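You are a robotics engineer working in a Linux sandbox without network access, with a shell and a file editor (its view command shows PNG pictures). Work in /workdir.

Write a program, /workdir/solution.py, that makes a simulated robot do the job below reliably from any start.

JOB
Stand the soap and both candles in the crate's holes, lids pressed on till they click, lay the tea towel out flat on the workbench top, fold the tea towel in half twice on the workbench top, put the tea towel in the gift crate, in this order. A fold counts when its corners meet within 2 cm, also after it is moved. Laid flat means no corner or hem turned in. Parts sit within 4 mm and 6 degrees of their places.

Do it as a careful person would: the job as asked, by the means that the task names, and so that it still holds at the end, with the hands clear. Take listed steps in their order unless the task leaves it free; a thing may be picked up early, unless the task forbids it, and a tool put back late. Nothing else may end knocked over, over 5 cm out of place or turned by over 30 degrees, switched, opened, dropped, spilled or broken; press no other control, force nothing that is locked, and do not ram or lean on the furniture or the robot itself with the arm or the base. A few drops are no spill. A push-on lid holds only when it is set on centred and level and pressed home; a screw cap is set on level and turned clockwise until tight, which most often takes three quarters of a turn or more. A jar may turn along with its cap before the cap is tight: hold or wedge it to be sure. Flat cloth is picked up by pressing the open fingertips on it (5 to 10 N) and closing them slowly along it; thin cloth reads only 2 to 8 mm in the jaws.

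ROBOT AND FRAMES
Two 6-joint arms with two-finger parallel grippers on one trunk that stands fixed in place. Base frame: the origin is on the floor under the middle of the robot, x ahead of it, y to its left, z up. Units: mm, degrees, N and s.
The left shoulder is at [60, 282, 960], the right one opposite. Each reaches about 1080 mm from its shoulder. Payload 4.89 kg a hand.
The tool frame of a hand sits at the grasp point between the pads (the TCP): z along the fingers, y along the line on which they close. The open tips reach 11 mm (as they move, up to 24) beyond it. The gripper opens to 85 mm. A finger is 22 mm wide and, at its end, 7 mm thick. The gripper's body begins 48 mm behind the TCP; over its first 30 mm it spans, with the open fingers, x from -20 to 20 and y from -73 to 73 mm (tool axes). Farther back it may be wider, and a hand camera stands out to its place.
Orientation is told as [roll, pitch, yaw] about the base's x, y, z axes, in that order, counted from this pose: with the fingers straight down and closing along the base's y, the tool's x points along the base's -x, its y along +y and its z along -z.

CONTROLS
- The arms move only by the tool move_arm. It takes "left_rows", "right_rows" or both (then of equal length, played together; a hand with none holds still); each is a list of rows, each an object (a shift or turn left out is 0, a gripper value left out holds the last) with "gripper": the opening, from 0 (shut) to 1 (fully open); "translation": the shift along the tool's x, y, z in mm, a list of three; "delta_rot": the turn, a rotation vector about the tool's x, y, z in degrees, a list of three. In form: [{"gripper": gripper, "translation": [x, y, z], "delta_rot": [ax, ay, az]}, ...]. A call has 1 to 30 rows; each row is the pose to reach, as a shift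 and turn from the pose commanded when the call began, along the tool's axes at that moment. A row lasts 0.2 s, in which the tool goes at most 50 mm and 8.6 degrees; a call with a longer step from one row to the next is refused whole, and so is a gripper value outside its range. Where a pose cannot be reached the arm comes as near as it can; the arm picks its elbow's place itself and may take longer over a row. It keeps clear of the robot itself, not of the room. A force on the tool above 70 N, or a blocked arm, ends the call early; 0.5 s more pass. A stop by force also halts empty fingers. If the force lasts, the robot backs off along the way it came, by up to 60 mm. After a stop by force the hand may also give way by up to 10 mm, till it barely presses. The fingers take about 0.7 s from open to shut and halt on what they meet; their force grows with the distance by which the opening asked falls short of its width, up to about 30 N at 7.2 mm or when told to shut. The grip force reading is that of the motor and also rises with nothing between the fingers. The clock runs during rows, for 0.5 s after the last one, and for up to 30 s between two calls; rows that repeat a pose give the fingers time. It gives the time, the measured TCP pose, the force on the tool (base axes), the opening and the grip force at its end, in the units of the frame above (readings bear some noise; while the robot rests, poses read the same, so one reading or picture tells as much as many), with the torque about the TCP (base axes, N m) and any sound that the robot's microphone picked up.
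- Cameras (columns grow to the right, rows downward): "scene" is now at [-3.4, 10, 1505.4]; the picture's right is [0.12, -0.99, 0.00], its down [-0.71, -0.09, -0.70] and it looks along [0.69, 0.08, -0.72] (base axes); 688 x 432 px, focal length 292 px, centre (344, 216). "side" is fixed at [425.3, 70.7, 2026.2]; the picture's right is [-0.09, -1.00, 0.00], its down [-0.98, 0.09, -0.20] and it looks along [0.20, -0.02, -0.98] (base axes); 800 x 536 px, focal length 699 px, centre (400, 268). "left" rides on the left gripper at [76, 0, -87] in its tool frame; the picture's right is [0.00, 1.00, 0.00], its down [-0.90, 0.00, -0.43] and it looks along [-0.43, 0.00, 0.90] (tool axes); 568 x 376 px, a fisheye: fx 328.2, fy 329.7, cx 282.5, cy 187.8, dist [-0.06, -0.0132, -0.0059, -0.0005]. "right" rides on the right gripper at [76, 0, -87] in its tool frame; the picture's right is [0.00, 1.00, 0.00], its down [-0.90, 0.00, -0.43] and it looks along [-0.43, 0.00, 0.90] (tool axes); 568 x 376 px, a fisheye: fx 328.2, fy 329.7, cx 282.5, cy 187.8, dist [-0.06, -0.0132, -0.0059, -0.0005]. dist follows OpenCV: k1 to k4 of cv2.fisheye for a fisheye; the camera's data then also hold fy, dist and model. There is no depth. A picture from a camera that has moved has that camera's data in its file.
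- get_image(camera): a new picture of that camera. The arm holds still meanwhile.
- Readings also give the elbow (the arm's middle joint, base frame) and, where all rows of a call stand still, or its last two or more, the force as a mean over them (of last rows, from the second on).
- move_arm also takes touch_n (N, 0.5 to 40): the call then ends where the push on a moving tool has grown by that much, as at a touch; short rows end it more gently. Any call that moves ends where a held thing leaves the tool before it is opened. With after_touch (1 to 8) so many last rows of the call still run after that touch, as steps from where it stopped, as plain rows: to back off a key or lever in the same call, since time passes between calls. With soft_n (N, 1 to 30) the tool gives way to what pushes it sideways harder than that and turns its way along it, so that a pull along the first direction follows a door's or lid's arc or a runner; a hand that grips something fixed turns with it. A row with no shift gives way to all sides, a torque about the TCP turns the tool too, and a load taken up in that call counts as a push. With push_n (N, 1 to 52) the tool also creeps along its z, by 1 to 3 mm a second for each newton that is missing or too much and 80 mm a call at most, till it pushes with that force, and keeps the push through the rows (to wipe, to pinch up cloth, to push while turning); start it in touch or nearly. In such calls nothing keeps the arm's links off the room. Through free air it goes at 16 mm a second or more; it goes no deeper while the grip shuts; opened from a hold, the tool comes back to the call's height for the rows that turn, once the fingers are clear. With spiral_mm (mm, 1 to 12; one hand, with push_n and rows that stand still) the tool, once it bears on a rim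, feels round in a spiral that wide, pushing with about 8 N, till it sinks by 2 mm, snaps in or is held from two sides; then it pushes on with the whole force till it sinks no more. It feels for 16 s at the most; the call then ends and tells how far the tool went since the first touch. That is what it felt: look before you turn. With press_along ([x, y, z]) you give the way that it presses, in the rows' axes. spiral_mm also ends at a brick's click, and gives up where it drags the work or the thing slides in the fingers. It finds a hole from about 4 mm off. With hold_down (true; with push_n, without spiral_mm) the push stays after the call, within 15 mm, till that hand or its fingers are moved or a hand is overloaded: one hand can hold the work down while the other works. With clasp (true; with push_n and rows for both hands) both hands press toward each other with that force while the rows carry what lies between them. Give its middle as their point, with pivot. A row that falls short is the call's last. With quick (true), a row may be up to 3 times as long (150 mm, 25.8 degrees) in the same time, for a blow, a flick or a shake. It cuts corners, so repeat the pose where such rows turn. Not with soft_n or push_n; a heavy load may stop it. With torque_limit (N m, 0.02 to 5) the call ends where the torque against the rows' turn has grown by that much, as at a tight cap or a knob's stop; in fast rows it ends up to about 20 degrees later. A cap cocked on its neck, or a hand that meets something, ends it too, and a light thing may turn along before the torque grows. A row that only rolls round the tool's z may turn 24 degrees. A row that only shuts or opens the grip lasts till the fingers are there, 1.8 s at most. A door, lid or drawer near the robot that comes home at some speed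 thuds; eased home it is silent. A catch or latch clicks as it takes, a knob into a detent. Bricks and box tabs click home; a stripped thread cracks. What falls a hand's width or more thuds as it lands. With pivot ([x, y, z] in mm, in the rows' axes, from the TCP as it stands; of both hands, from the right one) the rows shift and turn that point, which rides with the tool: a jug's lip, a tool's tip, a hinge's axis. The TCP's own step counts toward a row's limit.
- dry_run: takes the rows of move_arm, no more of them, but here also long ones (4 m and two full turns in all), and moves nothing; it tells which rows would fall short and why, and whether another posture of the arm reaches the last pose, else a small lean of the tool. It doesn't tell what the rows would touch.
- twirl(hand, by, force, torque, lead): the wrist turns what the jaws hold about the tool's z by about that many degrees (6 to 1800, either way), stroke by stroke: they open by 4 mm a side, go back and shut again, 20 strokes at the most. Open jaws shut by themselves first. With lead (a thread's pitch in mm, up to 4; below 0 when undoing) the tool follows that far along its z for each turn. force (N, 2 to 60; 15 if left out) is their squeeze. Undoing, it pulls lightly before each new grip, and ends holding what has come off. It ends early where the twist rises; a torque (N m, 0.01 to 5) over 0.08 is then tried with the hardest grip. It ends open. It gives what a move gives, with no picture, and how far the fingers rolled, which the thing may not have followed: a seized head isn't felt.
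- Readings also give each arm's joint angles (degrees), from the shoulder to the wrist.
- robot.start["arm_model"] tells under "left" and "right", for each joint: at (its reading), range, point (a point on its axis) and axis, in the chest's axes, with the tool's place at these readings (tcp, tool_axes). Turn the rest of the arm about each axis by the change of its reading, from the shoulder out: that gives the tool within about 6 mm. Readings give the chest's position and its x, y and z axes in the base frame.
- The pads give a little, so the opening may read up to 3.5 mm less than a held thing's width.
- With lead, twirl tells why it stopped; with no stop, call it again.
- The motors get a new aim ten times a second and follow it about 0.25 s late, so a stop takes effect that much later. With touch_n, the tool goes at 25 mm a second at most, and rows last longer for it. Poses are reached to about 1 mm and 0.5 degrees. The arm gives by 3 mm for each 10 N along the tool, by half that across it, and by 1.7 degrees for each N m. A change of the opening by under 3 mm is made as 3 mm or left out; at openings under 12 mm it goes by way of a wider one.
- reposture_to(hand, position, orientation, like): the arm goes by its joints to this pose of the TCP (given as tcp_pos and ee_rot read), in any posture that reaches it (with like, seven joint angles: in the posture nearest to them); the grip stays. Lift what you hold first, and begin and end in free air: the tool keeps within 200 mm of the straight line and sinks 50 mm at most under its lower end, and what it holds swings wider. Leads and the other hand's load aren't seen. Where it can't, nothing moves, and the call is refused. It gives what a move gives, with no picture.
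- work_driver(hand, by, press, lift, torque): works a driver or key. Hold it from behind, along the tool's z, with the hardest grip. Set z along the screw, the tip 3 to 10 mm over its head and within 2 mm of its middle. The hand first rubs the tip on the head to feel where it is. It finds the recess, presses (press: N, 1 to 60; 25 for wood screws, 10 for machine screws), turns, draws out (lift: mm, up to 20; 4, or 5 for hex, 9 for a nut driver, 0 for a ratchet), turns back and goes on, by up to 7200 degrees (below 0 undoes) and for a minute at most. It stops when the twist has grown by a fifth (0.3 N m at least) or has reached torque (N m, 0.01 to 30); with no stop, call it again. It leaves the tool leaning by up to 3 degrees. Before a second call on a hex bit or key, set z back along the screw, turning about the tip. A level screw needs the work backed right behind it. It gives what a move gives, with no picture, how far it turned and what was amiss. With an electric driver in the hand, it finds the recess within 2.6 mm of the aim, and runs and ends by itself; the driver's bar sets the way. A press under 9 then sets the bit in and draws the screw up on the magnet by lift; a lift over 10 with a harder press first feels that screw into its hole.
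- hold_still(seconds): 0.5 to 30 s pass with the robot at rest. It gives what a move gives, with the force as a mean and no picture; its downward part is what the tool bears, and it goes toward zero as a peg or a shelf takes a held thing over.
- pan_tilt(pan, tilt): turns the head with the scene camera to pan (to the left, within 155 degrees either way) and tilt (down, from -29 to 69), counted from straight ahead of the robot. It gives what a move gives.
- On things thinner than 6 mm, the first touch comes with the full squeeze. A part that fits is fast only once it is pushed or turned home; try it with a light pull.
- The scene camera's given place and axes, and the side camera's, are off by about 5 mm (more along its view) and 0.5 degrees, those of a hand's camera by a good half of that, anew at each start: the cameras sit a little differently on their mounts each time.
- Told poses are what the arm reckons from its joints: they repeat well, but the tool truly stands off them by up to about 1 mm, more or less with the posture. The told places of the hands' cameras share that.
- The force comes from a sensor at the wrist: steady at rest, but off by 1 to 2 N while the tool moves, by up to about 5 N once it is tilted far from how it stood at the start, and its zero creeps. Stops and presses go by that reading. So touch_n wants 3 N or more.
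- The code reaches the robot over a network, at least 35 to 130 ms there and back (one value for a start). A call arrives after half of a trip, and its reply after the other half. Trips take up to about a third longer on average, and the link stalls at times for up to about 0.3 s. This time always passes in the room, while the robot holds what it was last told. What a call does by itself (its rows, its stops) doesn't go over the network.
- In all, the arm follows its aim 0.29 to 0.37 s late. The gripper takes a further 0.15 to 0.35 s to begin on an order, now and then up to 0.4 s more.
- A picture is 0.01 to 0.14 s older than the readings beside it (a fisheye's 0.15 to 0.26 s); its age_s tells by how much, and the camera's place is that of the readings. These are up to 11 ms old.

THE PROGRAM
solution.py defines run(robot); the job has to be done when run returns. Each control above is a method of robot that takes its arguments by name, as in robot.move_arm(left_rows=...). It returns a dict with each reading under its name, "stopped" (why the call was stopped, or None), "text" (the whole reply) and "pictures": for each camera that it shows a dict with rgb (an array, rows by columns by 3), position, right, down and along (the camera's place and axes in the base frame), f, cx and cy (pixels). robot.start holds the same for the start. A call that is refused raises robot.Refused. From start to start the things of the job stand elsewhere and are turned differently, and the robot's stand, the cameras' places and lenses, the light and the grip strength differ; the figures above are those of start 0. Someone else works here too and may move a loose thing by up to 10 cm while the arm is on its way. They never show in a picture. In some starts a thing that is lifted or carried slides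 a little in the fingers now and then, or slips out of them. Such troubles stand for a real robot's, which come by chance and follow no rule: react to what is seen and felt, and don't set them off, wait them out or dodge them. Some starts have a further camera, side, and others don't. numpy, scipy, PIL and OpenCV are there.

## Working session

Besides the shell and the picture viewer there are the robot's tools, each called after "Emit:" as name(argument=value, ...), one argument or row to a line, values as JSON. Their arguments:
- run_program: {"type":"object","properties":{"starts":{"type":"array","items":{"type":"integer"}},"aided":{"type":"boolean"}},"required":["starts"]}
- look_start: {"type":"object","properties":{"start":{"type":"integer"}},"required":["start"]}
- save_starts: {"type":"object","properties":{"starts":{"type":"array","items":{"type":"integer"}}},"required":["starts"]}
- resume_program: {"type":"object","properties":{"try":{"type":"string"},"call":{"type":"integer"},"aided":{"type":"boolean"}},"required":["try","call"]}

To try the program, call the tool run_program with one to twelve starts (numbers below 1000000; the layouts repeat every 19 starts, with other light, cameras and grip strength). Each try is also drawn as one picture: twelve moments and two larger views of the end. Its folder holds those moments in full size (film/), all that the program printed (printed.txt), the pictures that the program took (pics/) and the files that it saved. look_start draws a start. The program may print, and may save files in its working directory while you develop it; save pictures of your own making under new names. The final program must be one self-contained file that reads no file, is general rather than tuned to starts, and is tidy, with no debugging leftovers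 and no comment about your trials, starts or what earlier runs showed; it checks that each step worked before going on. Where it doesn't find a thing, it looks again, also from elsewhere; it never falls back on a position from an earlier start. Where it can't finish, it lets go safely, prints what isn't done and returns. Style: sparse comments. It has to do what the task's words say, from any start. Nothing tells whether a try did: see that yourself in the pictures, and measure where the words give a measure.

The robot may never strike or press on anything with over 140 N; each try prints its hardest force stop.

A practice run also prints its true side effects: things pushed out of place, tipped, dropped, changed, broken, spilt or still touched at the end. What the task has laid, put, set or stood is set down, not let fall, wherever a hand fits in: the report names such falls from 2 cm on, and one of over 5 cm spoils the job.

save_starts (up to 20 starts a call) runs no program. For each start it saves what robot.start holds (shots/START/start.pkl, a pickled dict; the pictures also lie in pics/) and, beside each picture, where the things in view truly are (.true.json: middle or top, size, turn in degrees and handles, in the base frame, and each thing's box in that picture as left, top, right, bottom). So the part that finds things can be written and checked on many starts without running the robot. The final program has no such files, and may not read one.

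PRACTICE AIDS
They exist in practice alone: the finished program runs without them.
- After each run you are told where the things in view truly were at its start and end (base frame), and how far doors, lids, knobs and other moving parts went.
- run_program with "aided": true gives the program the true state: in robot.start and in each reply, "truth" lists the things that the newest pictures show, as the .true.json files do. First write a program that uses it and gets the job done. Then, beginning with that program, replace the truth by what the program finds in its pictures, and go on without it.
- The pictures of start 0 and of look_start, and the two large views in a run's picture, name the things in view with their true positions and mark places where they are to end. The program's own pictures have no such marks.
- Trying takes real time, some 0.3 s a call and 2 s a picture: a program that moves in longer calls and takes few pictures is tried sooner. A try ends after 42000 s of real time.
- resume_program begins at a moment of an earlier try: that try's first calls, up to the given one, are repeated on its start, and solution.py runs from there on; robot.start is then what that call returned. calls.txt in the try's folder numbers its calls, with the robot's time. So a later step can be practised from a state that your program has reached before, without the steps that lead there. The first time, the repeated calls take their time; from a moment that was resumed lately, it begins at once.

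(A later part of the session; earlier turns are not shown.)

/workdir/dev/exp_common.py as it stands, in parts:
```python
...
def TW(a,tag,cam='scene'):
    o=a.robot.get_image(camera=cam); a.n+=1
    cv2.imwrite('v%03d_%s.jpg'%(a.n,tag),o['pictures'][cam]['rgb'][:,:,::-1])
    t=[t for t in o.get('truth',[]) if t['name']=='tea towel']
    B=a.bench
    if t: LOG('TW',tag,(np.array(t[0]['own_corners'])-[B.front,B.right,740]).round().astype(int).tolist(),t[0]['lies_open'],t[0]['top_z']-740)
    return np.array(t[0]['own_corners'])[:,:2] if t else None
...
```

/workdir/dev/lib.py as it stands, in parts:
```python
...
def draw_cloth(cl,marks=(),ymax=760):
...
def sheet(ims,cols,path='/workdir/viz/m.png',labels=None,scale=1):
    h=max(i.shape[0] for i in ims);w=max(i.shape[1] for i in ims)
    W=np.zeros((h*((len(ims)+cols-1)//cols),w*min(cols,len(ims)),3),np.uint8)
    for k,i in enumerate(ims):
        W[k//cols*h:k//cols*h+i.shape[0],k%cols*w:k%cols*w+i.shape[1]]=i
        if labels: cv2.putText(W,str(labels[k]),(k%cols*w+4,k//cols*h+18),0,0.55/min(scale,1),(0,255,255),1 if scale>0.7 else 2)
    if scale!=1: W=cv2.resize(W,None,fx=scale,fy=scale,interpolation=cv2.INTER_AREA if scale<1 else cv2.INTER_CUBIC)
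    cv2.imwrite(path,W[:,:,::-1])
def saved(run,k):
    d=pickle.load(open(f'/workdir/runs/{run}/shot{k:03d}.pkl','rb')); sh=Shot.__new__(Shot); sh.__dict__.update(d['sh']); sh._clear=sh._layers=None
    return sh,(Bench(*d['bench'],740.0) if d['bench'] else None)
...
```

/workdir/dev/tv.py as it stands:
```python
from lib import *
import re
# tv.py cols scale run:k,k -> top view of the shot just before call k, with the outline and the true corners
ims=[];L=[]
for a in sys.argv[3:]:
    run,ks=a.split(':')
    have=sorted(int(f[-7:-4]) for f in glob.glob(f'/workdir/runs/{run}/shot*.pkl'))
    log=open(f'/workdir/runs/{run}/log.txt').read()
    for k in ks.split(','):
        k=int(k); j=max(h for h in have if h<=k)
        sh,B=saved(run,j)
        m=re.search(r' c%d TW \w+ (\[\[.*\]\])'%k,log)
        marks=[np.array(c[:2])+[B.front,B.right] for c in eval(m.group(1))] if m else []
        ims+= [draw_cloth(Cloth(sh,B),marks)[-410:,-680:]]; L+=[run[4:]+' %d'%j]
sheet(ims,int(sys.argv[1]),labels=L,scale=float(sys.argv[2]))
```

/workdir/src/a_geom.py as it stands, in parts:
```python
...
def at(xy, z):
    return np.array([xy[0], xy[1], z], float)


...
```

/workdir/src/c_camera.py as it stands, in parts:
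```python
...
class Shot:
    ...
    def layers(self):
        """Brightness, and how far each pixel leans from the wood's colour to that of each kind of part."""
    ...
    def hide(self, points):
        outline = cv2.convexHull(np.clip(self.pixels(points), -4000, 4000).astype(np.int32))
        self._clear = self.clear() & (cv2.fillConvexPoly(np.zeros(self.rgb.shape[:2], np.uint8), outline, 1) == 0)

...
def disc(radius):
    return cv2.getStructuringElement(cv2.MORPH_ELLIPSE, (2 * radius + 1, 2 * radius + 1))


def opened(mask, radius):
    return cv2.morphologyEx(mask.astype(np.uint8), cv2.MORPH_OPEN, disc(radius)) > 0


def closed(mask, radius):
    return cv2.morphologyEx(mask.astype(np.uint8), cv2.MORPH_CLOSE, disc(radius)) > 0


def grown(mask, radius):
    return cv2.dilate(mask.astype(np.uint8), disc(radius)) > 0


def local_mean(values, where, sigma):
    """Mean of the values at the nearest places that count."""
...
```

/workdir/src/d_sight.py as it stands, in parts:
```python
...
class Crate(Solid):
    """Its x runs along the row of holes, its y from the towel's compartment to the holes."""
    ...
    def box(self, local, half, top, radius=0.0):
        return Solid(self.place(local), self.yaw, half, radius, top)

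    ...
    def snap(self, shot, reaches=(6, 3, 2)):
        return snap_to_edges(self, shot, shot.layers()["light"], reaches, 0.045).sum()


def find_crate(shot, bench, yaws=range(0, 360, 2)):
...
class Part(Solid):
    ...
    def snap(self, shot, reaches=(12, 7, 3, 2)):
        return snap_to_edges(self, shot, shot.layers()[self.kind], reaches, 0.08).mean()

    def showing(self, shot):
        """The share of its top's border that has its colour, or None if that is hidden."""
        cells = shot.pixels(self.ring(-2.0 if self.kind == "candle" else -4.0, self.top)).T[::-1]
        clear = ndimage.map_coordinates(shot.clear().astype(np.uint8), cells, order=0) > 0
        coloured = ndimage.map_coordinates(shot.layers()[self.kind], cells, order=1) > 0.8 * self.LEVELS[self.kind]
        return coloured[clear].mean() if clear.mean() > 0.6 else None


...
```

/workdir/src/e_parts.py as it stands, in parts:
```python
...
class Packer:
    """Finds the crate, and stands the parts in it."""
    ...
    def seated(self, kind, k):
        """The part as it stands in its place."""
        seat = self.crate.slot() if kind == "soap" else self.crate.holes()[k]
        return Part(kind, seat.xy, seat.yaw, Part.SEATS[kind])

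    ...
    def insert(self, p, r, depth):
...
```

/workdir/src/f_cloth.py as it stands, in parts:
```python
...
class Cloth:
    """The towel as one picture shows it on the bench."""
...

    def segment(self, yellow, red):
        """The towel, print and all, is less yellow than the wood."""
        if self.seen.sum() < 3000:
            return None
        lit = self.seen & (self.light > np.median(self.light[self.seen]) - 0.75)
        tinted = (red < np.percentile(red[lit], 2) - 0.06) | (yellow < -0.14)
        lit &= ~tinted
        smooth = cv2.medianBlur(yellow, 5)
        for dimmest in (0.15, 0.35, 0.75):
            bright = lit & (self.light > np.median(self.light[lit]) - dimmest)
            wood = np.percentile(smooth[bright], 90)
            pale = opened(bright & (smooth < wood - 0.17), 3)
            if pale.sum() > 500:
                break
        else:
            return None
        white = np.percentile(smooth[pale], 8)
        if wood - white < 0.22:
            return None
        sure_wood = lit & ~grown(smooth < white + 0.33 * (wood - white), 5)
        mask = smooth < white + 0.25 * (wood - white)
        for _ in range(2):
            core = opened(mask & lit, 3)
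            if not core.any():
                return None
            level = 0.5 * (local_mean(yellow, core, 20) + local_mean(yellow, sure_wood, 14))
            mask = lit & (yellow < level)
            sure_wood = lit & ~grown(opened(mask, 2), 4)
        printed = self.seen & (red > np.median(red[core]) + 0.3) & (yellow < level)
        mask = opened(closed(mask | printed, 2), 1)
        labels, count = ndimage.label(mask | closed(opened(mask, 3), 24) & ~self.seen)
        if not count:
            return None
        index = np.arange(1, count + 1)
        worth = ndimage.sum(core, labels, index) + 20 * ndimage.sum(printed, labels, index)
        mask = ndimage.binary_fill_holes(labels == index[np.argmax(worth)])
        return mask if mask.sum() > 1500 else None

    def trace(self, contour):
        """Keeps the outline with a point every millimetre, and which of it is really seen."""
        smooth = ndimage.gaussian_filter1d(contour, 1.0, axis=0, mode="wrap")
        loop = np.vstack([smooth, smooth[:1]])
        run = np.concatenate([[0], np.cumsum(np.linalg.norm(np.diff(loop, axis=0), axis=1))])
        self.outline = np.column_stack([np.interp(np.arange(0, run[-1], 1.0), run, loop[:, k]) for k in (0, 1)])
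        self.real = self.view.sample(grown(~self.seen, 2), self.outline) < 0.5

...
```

View /workdir/viz/m.png

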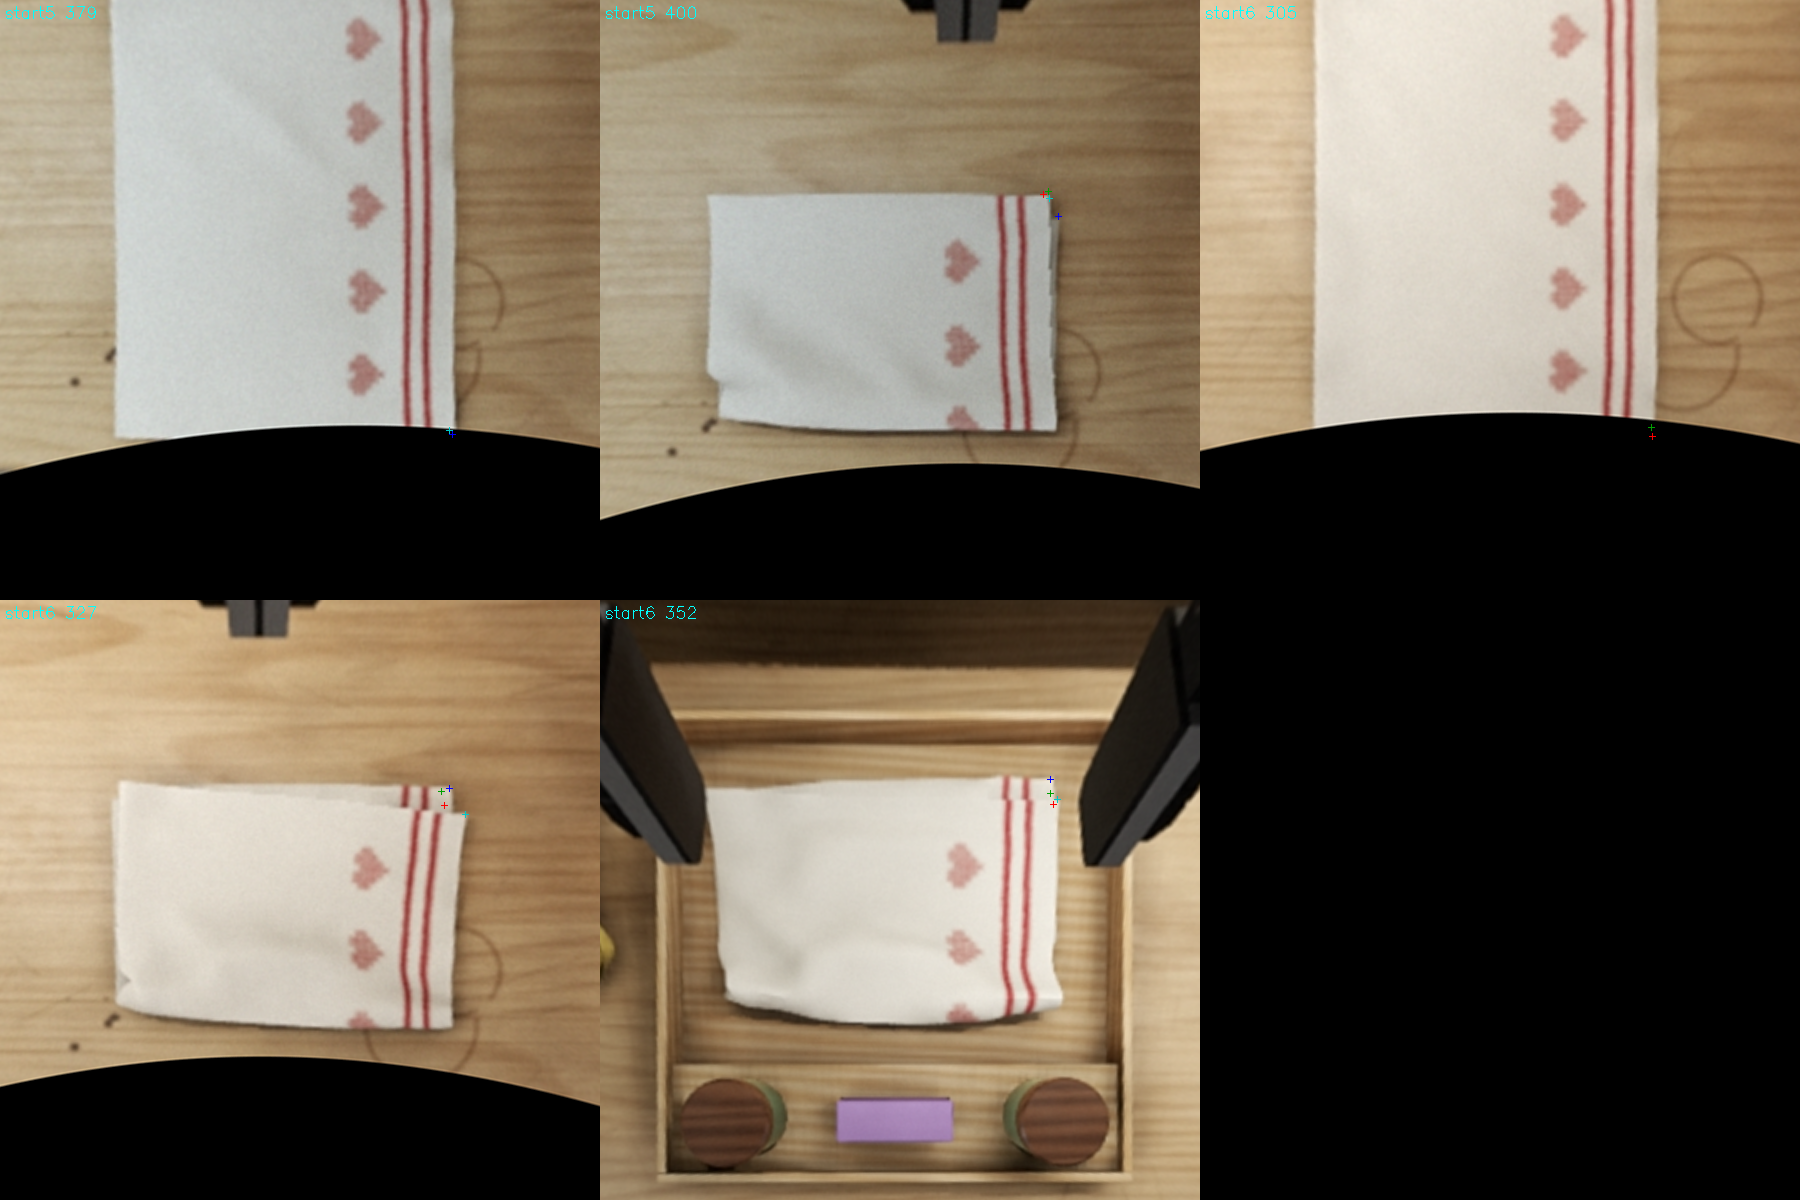

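View /workdir/viz/n.png

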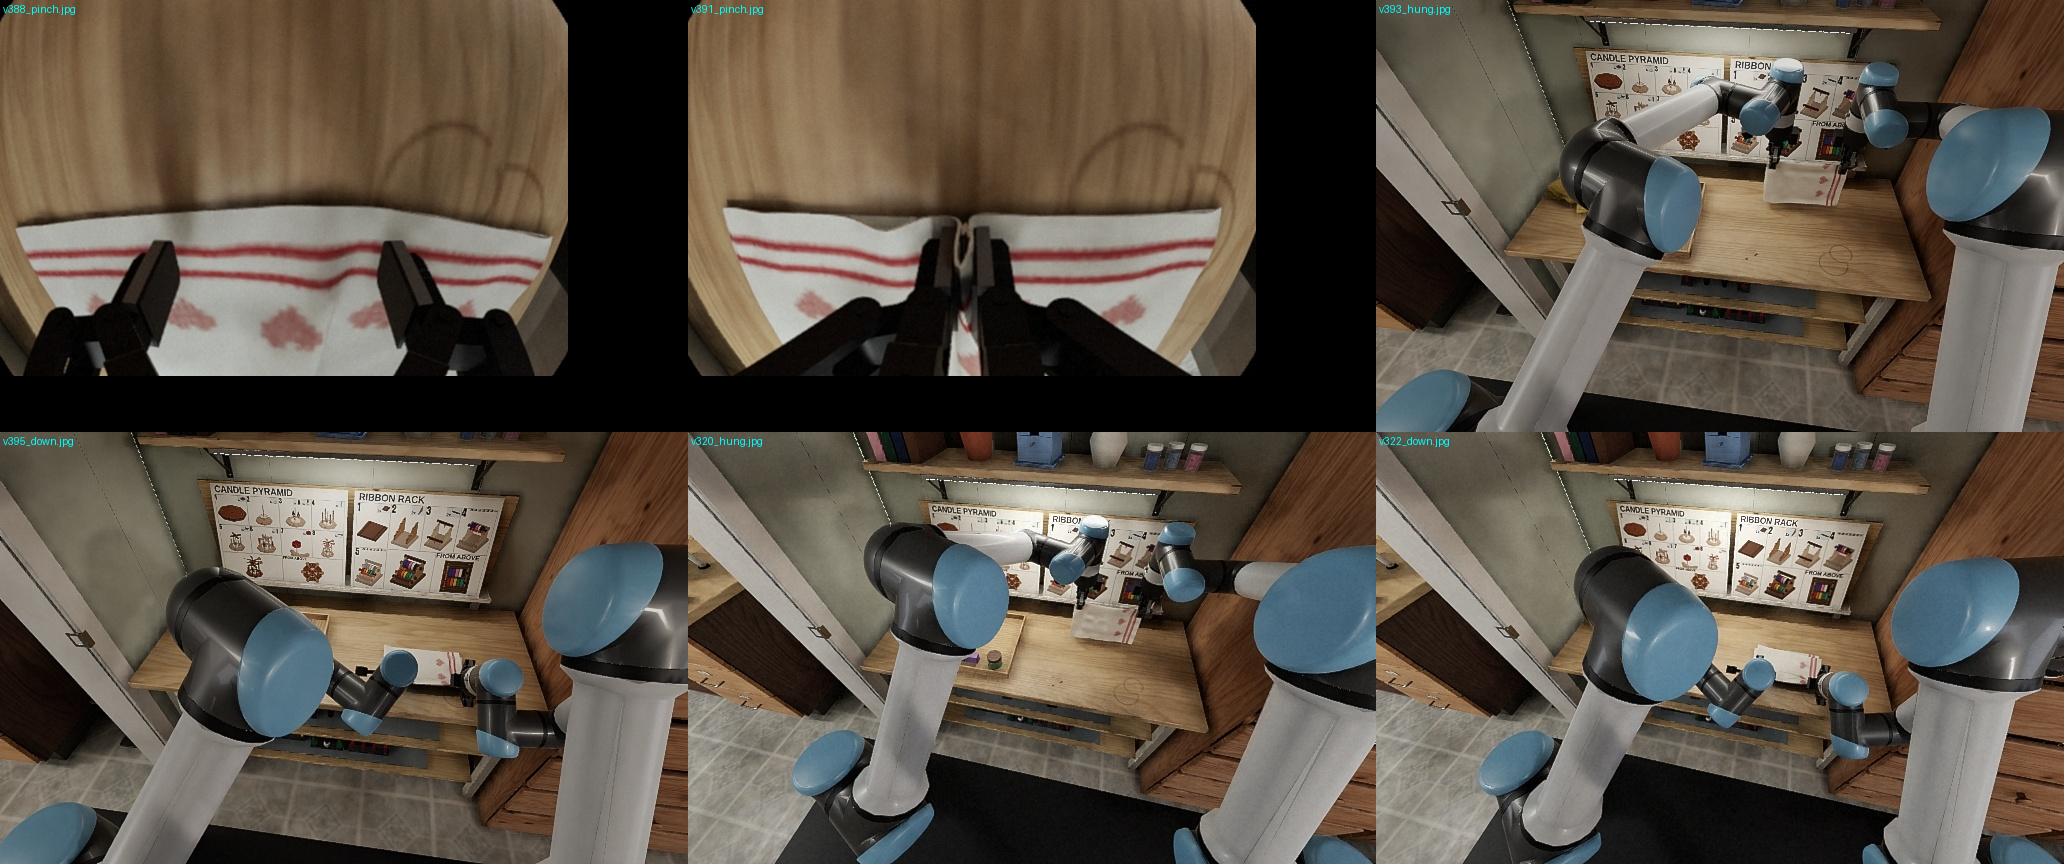

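```bash
cd /workdir && grep -h " slide\| room \|slid \|bring" runs/031_start{1,5,9}/log.txt | cut -c1-90; grep "survey \[" runs/031_start1/log.txt | grep -v TW | cut -c1-50 | tr '\n' ';'; cat > /tmp/h.py <<'E'
import sys; sys.path.insert(0,'/workdir/dev')
from lib import *
import re
ims=[];L=[]
for f in sorted(glob.glob('runs/031_start*/log.txt')):
    run=f.split('/')[1]
    for m in re.finditer(r' c(\d+) halves (.*)',open(f).read()):
        sh,B=saved(run,int(m.group(1))); c=Cloth(sh,B)
        im=c.view.rgb.clip(0,255).astype(np.uint8).copy(); im[~c.seen]//=2
        ims.append(np.ascontiguousarray(im[60:380,50:680][::-1,::-1])); L.append(run[4:]+' '+m.group(1))
sheet(ims,4,labels=L,scale=0.72)
E
python3 /tmp/h.py
```

```text
184 c93 room 963.2 4.7 76.5
186 c95 slide [-2.9, 4.8] 76.5
205 c100 slid [-1.7, -2.6, 1.0] 5.9
216 c106 slide [-2.0, 0.5] 90.2
236 c111 slid [-0.6, -2.0, 0.6] 5.9
242 c115 slide [0.8, 73.1] 89.0
250 c120 slide [1.1, 73.1] 89.1
449 c200 TROUBLE there is no room to smooth the towel
455 c208 TROUBLE there is no room to smooth the towel
475 c223 TROUBLE there is no room to smooth the towel
480 c231 TROUBLE there is no room to smooth the towel
483 c236 TROUBLE there is no room to smooth the towel
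521 c264 TROUBLE there is no room to smooth the towel
524 c269 TROUBLE there is no room to smooth the towel
557 c293 slide [4.3, 68.3] 12.5
565 c298 slide [4.2, 68.4] 12.5
574 c303 slide [4.0, 68.4] 12.6
582 c308 slide [4.1, 68.4] 12.5
205 c100 room 968.9 117.6 82.9
208 c102 slide [0.1, 117.5] 82.9
228 c107 slid [-0.6, -2.1, 3.4] 9.2
238 c113 slide [2.0, 22.4] 97.8
260 c118 slid [-0.5, -3.0, -0.3] 6.0
267 c122 slide [-1.9, 71.8] 89.7
276 c127 slide [-1.1, 71.7] 89.7
924 c401 bring [0.0, 0.0]
931 c404 slide [-0.5, -0.1] 0.0
931 c404 TROUBLE there is no room to move the towel
936 c407 slide [-1.4, -45.9] 6.7
946 c412 slide [-1.4, -46.1] 6.8
954 c417 slide [-1.2, -45.6] 6.8
963 c422 slide [-1.4, -46.0] 6.7
161 c86 room 969.8 81.8 -85.0
165 c88 slide [-18.5, 81.7] -85.0
185 c93 slid [-0.7, -1.8, -0.1] 6.0
191 c97 slide [-6.8, 5.3] -87.7
201 c102 slide [-7.0, 5.3] -87.8
211 c107 slide [-7.0, 5.2] -87.8
532 c283 slide [11.4, -76.6] -2.8
543 c287 slid [0.5, 1.7, 0.4] 6.0
557 c295 slide [3.0, -1.8] -1.5
34 c16 survey [0, 0, 0] 5;54 c27 survey [0, 0, 0] 5;74 c38 survey [0, 0, 0] 5;93 c49 survey [0, 0, 0] 5;123 c65 survey [0, 0, 0] 5;150 c78 survey [0, 1, 0] 5;154 c80 survey [0, 1, 0] 5;160 c82 survey [0, 1, 0] 5;163 c84 survey [0, 1, 0] 5;168 c86 survey [0, 1, 0] 5;177 c89 survey [0, 1, 0] 5;
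```

View /workdir/viz/m.png

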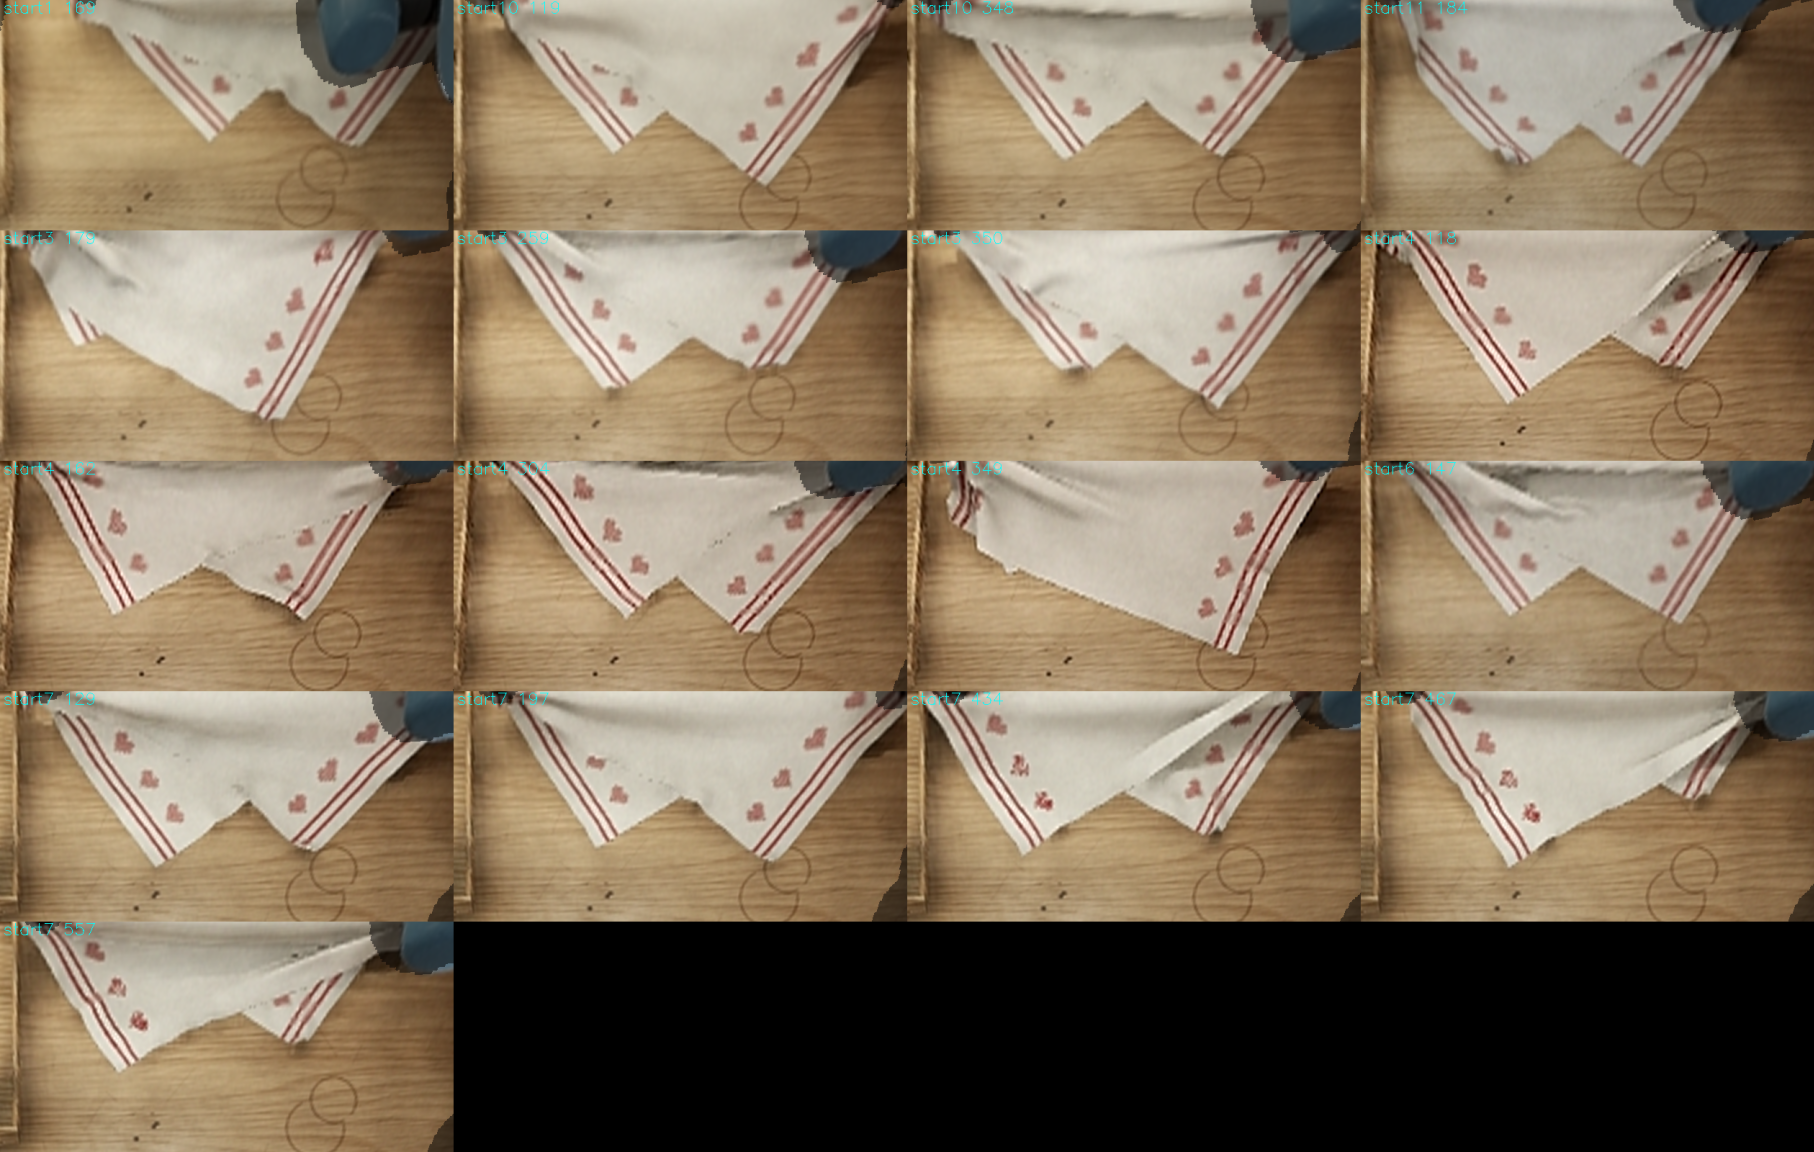

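```bash
cd /workdir && cat dev/segcmp.py | head -40; grep -h "not where it was" runs/031_start*/log.txt | grep towel | wc -l; grep -H "towel is not where" runs/031_start*/log.txt | cut -c10-34 | tr '\n' ' '; cat > /tmp/h.py <<'E'
import sys; sys.path.insert(0,'/workdir/dev')
from lib import *
ims=[]
for k in (78,80,82):
    sh,B=saved('031_start1',k); c=find_crate(sh,B); c.snap(sh); P=Packer(None); P.crate=c
    print(k,c.xy,c.yaw,[(kind,j,P.seated(kind,j).showing(sh)) for kind,j in (('soap',0),('lid',0),('lid',1),('candle',0),('candle',1))])
    ims+=[sh.rgb,np.dstack([sh.layers()['lid']*255]*3).astype(np.uint8)]
sheet(ims,4,scale=0.85)
E
python3 /tmp/h.py
```

```text
from lib import *
g=dict(globals()); exec(open('/tmp/f_old.py').read(),g); Old=g['Cloth']
import time
ims=[];L=[];n=0;t0=time.time()
for p in sorted(glob.glob('/workdir/runs/0[12][0-9]_*/shot*.pkl')):
    run,k=p.split('/')[-2],int(p[-7:-4])
    if int(run[:3])<19: continue
    sh,B=saved(run,k)
    if B is None or k<20: continue
    a,b=Old(sh,B),Cloth(sh,B); n+=1
    ma,mb=[(c.mask&c.seen) if c.found else np.zeros(c.seen.shape,bool) for c in(a,b)]
    if (ma^mb).sum()>400 or sum(c.true for c in a.corners)!=sum(c.true for c in b.corners):
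        ims+=[draw_cloth(a)[-420:,-720:],draw_cloth(b)[-420:,-720:]];L+=[run+' %d'%k,'']
print(n,len(ims)//2,time.time()-t0)
sheet(ims[:36],6,labels=L,scale=0.46)
6
start10/log.txt:1054 c441 start4/log.txt:281 c126 T start5/log.txt:295 c138 T start5/log.txt:304 c145 T start5/log.txt:683 c299 T start7/log.txt:1665 c704  78 [722.30348891 410.77043643] 193.38704288422952 [('soap', 0, np.float64(1.0)), ('lid', 0, np.float64(0.7169811320754716)), ('lid', 1, np.float64(1.0)), ('candle', 0, np.float64(0.28846153846153844)), ('candle', 1, np.float64(0.0))]
80 [722.17156966 410.69228011] 193.44001672937142 [('soap', 0, np.float64(1.0)), ('lid', 0, None), ('lid', 1, np.float64(1.0)), ('candle', 0, None), ('candle', 1, np.float64(0.18421052631578946))]
82 [721.70563321 411.15362207] 193.4486724103269 [('soap', 0, np.float64(1.0)), ('lid', 0, np.float64(0.7735849056603774)), ('lid', 1, np.float64(1.0)), ('candle', 0, np.float64(0.1346153846153846)), ('candle', 1, np.float64(0.0))]
```

View /workdir/viz/m.png

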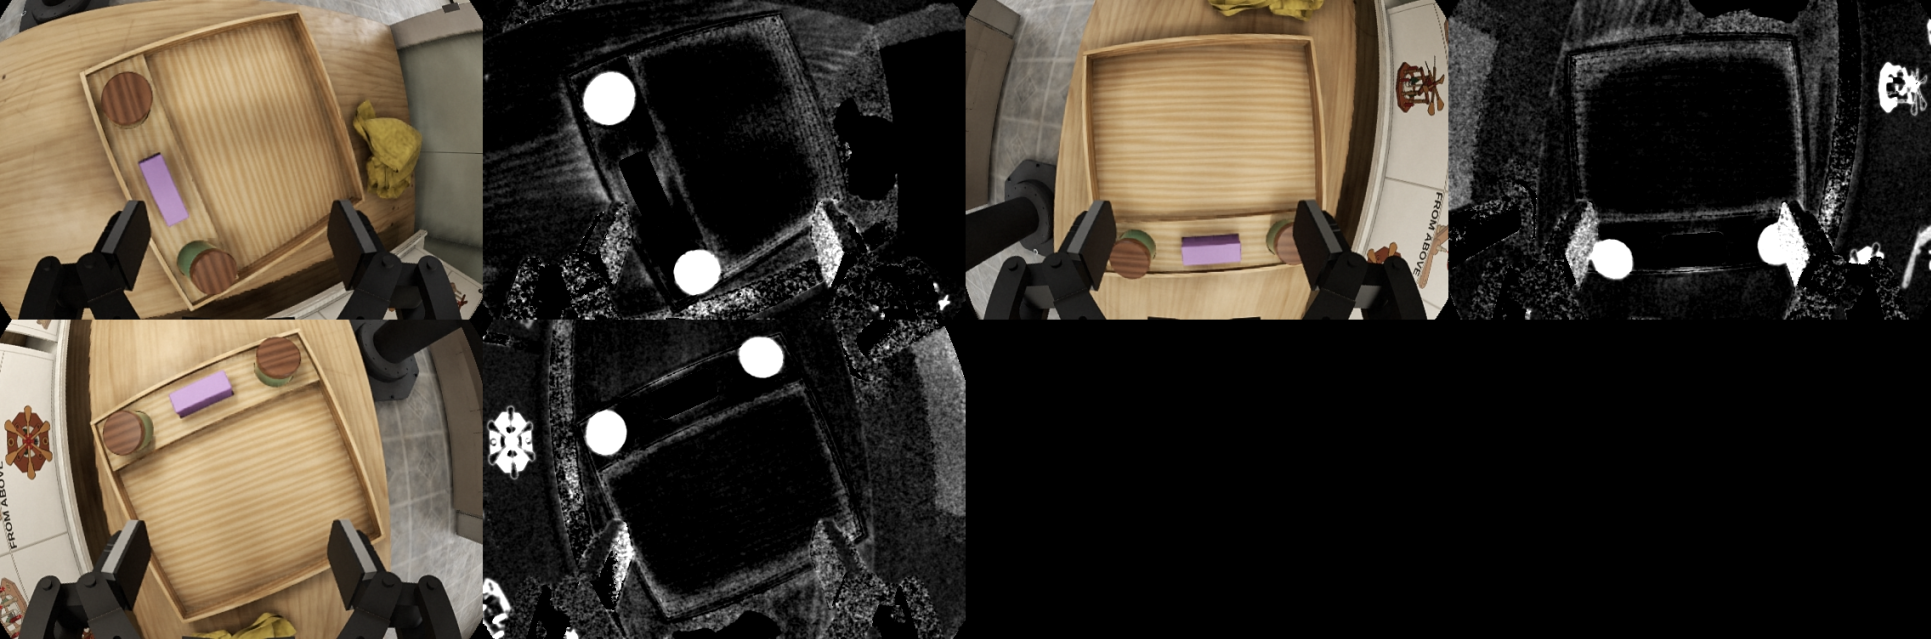

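```bash
cd /workdir && sed -n 1,30p runs/031_start1/log.txt | cut -c1-120; sed -n 62,82p runs/031_start1/calls.txt | cut -c1-220
```

```text
34 c16 survey [0, 0, 0] 5
45 c22 aim soap 78 [0.1, 0.5] 0.1
49 c23 touch 0.0
54 c27 survey [0, 0, 0] 5
65 c33 aim candle 56 [0.3, 0.2] -0.2
69 c34 touch -0.1
74 c38 survey [0, 0, 0] 5
85 c44 aim candle 56 [0.1, -0.0] 0.1
88 c45 touch -0.3
93 c49 survey [0, 0, 0] 5
105 c55 aim lid 60 [1.0, -0.1] 0.1
107 c56 touch 1.8
109 c57 press 1.6
119 c62 lid 26 -1.1 snap
123 c65 survey [0, 0, 0] 5
135 c71 aim lid 58 [-0.1, 0.2] -0.0
137 c72 touch 8.1
138 c73 press 7.9
145 c74 spiral 11.7
146 c75 TROUBLE the lid slipped out
150 c78 survey [0, 1, 0] 5
154 c80 survey [0, 1, 0] 5
160 c82 survey [0, 1, 0] 5
163 c84 survey [0, 1, 0] 5
168 c86 survey [0, 1, 0] 5
177 c89 survey [0, 1, 0] 5
184 c93 room 963.2 4.7 76.5
186 c95 slide [-2.9, 4.8] 76.5
205 c100 slid [-1.7, -2.6, 1.0] 5.9
216 c106 slide [-2.0, 0.5] 90.2
62 118.9 s move_arm
63 120.0 s move_arm
64 122.7 s move_arm
65 122.7 s get_image
66 125.3 s move_arm
67 125.4 s get_image
68 128.3 s move_arm
69 130.2 s move_arm
70 134.6 s move_arm
71 134.7 s get_image
72 136.6 s move_arm
73 138.4 s move_arm
74 145.0 s move_arm
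75 146.0 s move_arm
76 147.1 s move_arm
77 149.6 s move_arm
78 149.6 s get_image
79 154.0 s move_arm
80 154.0 s get_image
81 159.6 s move_arm
82 159.7 s get_image
```

```bash
cd /workdir && python3 dev/tv.py 4 0.7 031_start10:441,434 031_start4:126,124 031_start5:138,135,299,296 031_start7:704,701,301 031_start3:386
```

```text
(no output)
```

View /workdir/viz/m.png

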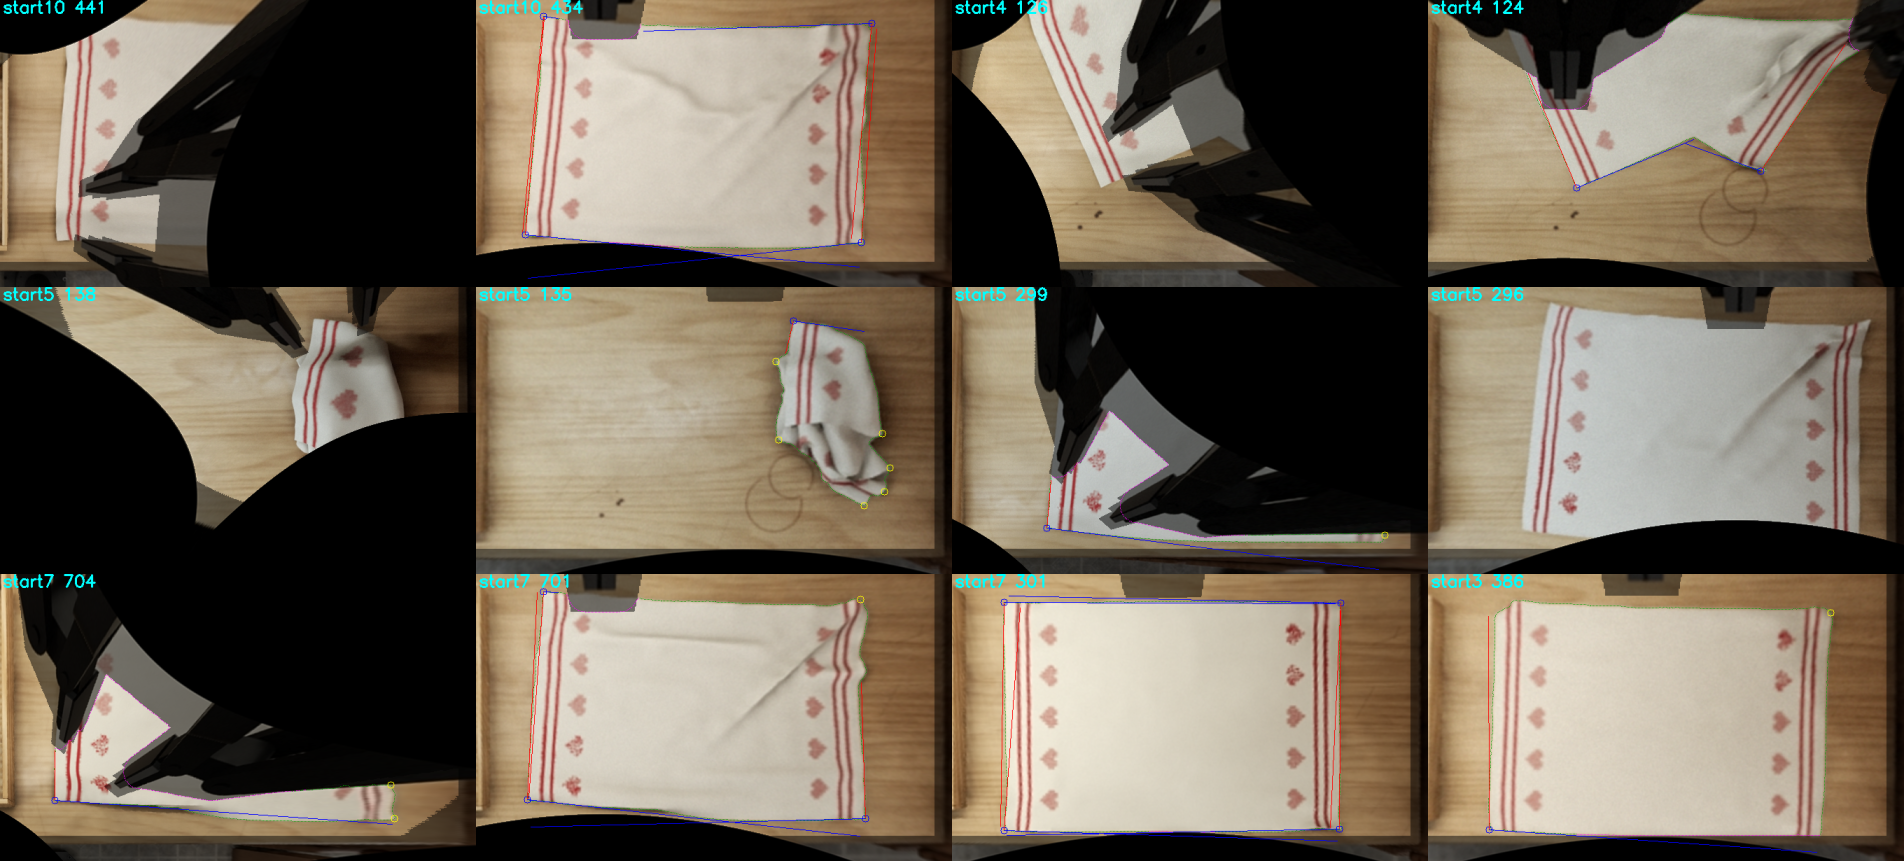

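```bash
cd /workdir && cp src/f_cloth.py /tmp/f_old.py && python3 - <<'E'
s=open('src/f_cloth.py').read()
a=s.index('    def segment(self'); b=s.index('    def trace(self')
s=s[:a]+'''    def segment(self, yellow, red):
        """The towel, print and all, is less yellow than the wood, and sharply so."""
        if self.seen.sum() < 4000:
            return None
        lit = opened(self.seen & (self.light > np.median(self.light[self.seen]) - 0.9), 1)
        smooth = cv2.medianBlur(yellow, 5)
        white = np.percentile(smooth[lit], 1e5 / lit.sum())
        woody = lit & (smooth > white + 0.25)
        if woody.sum() < 1000:
            return None
        scale = (smooth - white) / (np.median(smooth[woody]) - white)
        seeds = 1 * opened(lit & (scale < 0.2), 2) + 2 * opened(lit & (scale > 0.8), 1)
        relief = np.where(lit, 60 + 120 * scale.clip(-0.3, 1.3), 255).astype(np.uint8)
        mask = lit & (cv2.watershed(np.dstack([relief] * 3), np.where(lit, seeds, 3).astype(np.int32)) == 1)
        for _ in range(2):
            core, wood = opened(mask, 3), lit & ~grown(opened(mask, 2), 4)
            if not core.any() or not wood.any():
                return None
            level = 0.5 * (local_mean(yellow, core, 20) + local_mean(yellow, wood, 14))
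            mask = lit & (yellow < level)
        printed = self.seen & (red > np.median(red[core]) + 0.3) & (yellow < level)
        mask = opened(closed(mask | printed, 2), 1)
        labels, count = ndimage.label(mask | closed(opened(mask, 3), 24) & ~self.seen)
        if not count:
            return None
        index = np.arange(1, count + 1)
        worth = ndimage.sum(core, labels, index) + 20 * ndimage.sum(printed, labels, index)
        mask = ndimage.binary_fill_holes(labels == index[np.argmax(worth)])
        border = grown(~mask, 1) & mask & ~grown(~lit, 5)
        step = cv2.morphologyEx(smooth, cv2.MORPH_GRADIENT, disc(5))
        self.step = np.median(step[border]) if border.any() else 0
        return mask if mask.sum() > 1500 and border.sum() > 60 and np.median(step[border]) > 0.17 else None

'''+s[b:]
open('src/f_cloth.py','w').write(s)
E
cat > dev/segcmp.py <<'E'
from lib import *
import re,time
g=dict(globals()); exec(open('/tmp/f_old.py').read(),g); Old=g['Cloth']
def towel_shots(pat):
    for f in sorted(glob.glob(f'/workdir/runs/{pat}/log.txt')):
        run=f.split('/')[-2]; log=open(f).read()
        m=re.search(r'c(\d+) STATE (.*)',log)
        if not m: continue
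        st=eval(m.group(2)); crate=Crate(st['crate'][:2],st['crate'][2])
        skip={int(k) for k in re.findall(r' c(\d+) slide',log)}|{int(k)-1 for k in re.findall(r' c(\d+) TW hang',log)}
        for p in sorted(glob.glob(f'/workdir/runs/{run}/shot*.pkl')):
            k=int(p[-7:-4])
            if k>int(m.group(1)) and k not in skip:
                sh,B=saved(run,k)
                rim=crate.box((0,0),(160,160),0).rim(40)[0]; sh.hide([at(xy,z) for xy in rim for z in (740,800)])
                yield run,k,sh,B
if __name__=='__main__':
  ims=[];L=[];n=0;t0=time.time();steps=[];cnt={}
  for run,k,sh,B in towel_shots(sys.argv[1]):
    a,b=Old(sh,B),Cloth(sh,B); n+=1
    steps.append((round(float(getattr(b,'step',0)),2),int(b.found)))
    ma,mb=[(c.mask&c.seen) if c.found else np.zeros(c.seen.shape,bool) for c in(a,b)]
    cnt[a.found,b.found]=cnt.get((a.found,b.found),0)+1
    if (ma^mb).sum()>600 :
        ims+=[draw_cloth(a)[-420:,-720:],draw_cloth(b)[-420:,-720:]];L+=[run[9:]+' %d'%k,'%.2f'%steps[-1][0]]
  print(n,len(ims)//2,time.time()-t0,cnt, sorted(s for s,f in steps if f)[:10],sorted(s for s,f in steps if not f)[-10:])
  pickle.dump((ims,L),open('/tmp/cmp%s.pkl'%sys.argv[2],'wb'))
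E
(python3 dev/segcmp.py '031_start[0-4]' a & python3 dev/segcmp.py '031_start[5-9]' b; wait; python3 dev/segcmp.py '031_start1?' c)
```

```text
212 63 67.27025699615479 {(True, True): 105, (False, False): 60, (True, False): 4, (False, True): 43} [0.19, 0.19, 0.19, 0.2, 0.21, 0.21, 0.21, 0.21, 0.21, 0.21] [0.05, 0.23, 0.52, 0.53, 0.54, 0.54, 0.59, 0.61, 0.61, 0.65]
269 109 86.14713883399963 {(True, True): 136, (False, True): 72, (True, False): 18, (False, False): 43} [0.17, 0.18, 0.18, 0.18, 0.18, 0.18, 0.18, 0.19, 0.19, 0.19] [0.27, 0.27, 0.28, 0.28, 0.28, 0.29, 0.29, 0.29, 0.63, 0.63]
143 42 45.28554368019104 {(True, True): 70, (False, True): 22, (True, False): 18, (False, False): 33} [0.18, 0.19, 0.19, 0.19, 0.2, 0.21, 0.21, 0.21, 0.21, 0.21] [0.25, 0.26, 0.26, 0.26, 0.27, 0.27, 0.27, 0.29, 0.29, 0.31]
```

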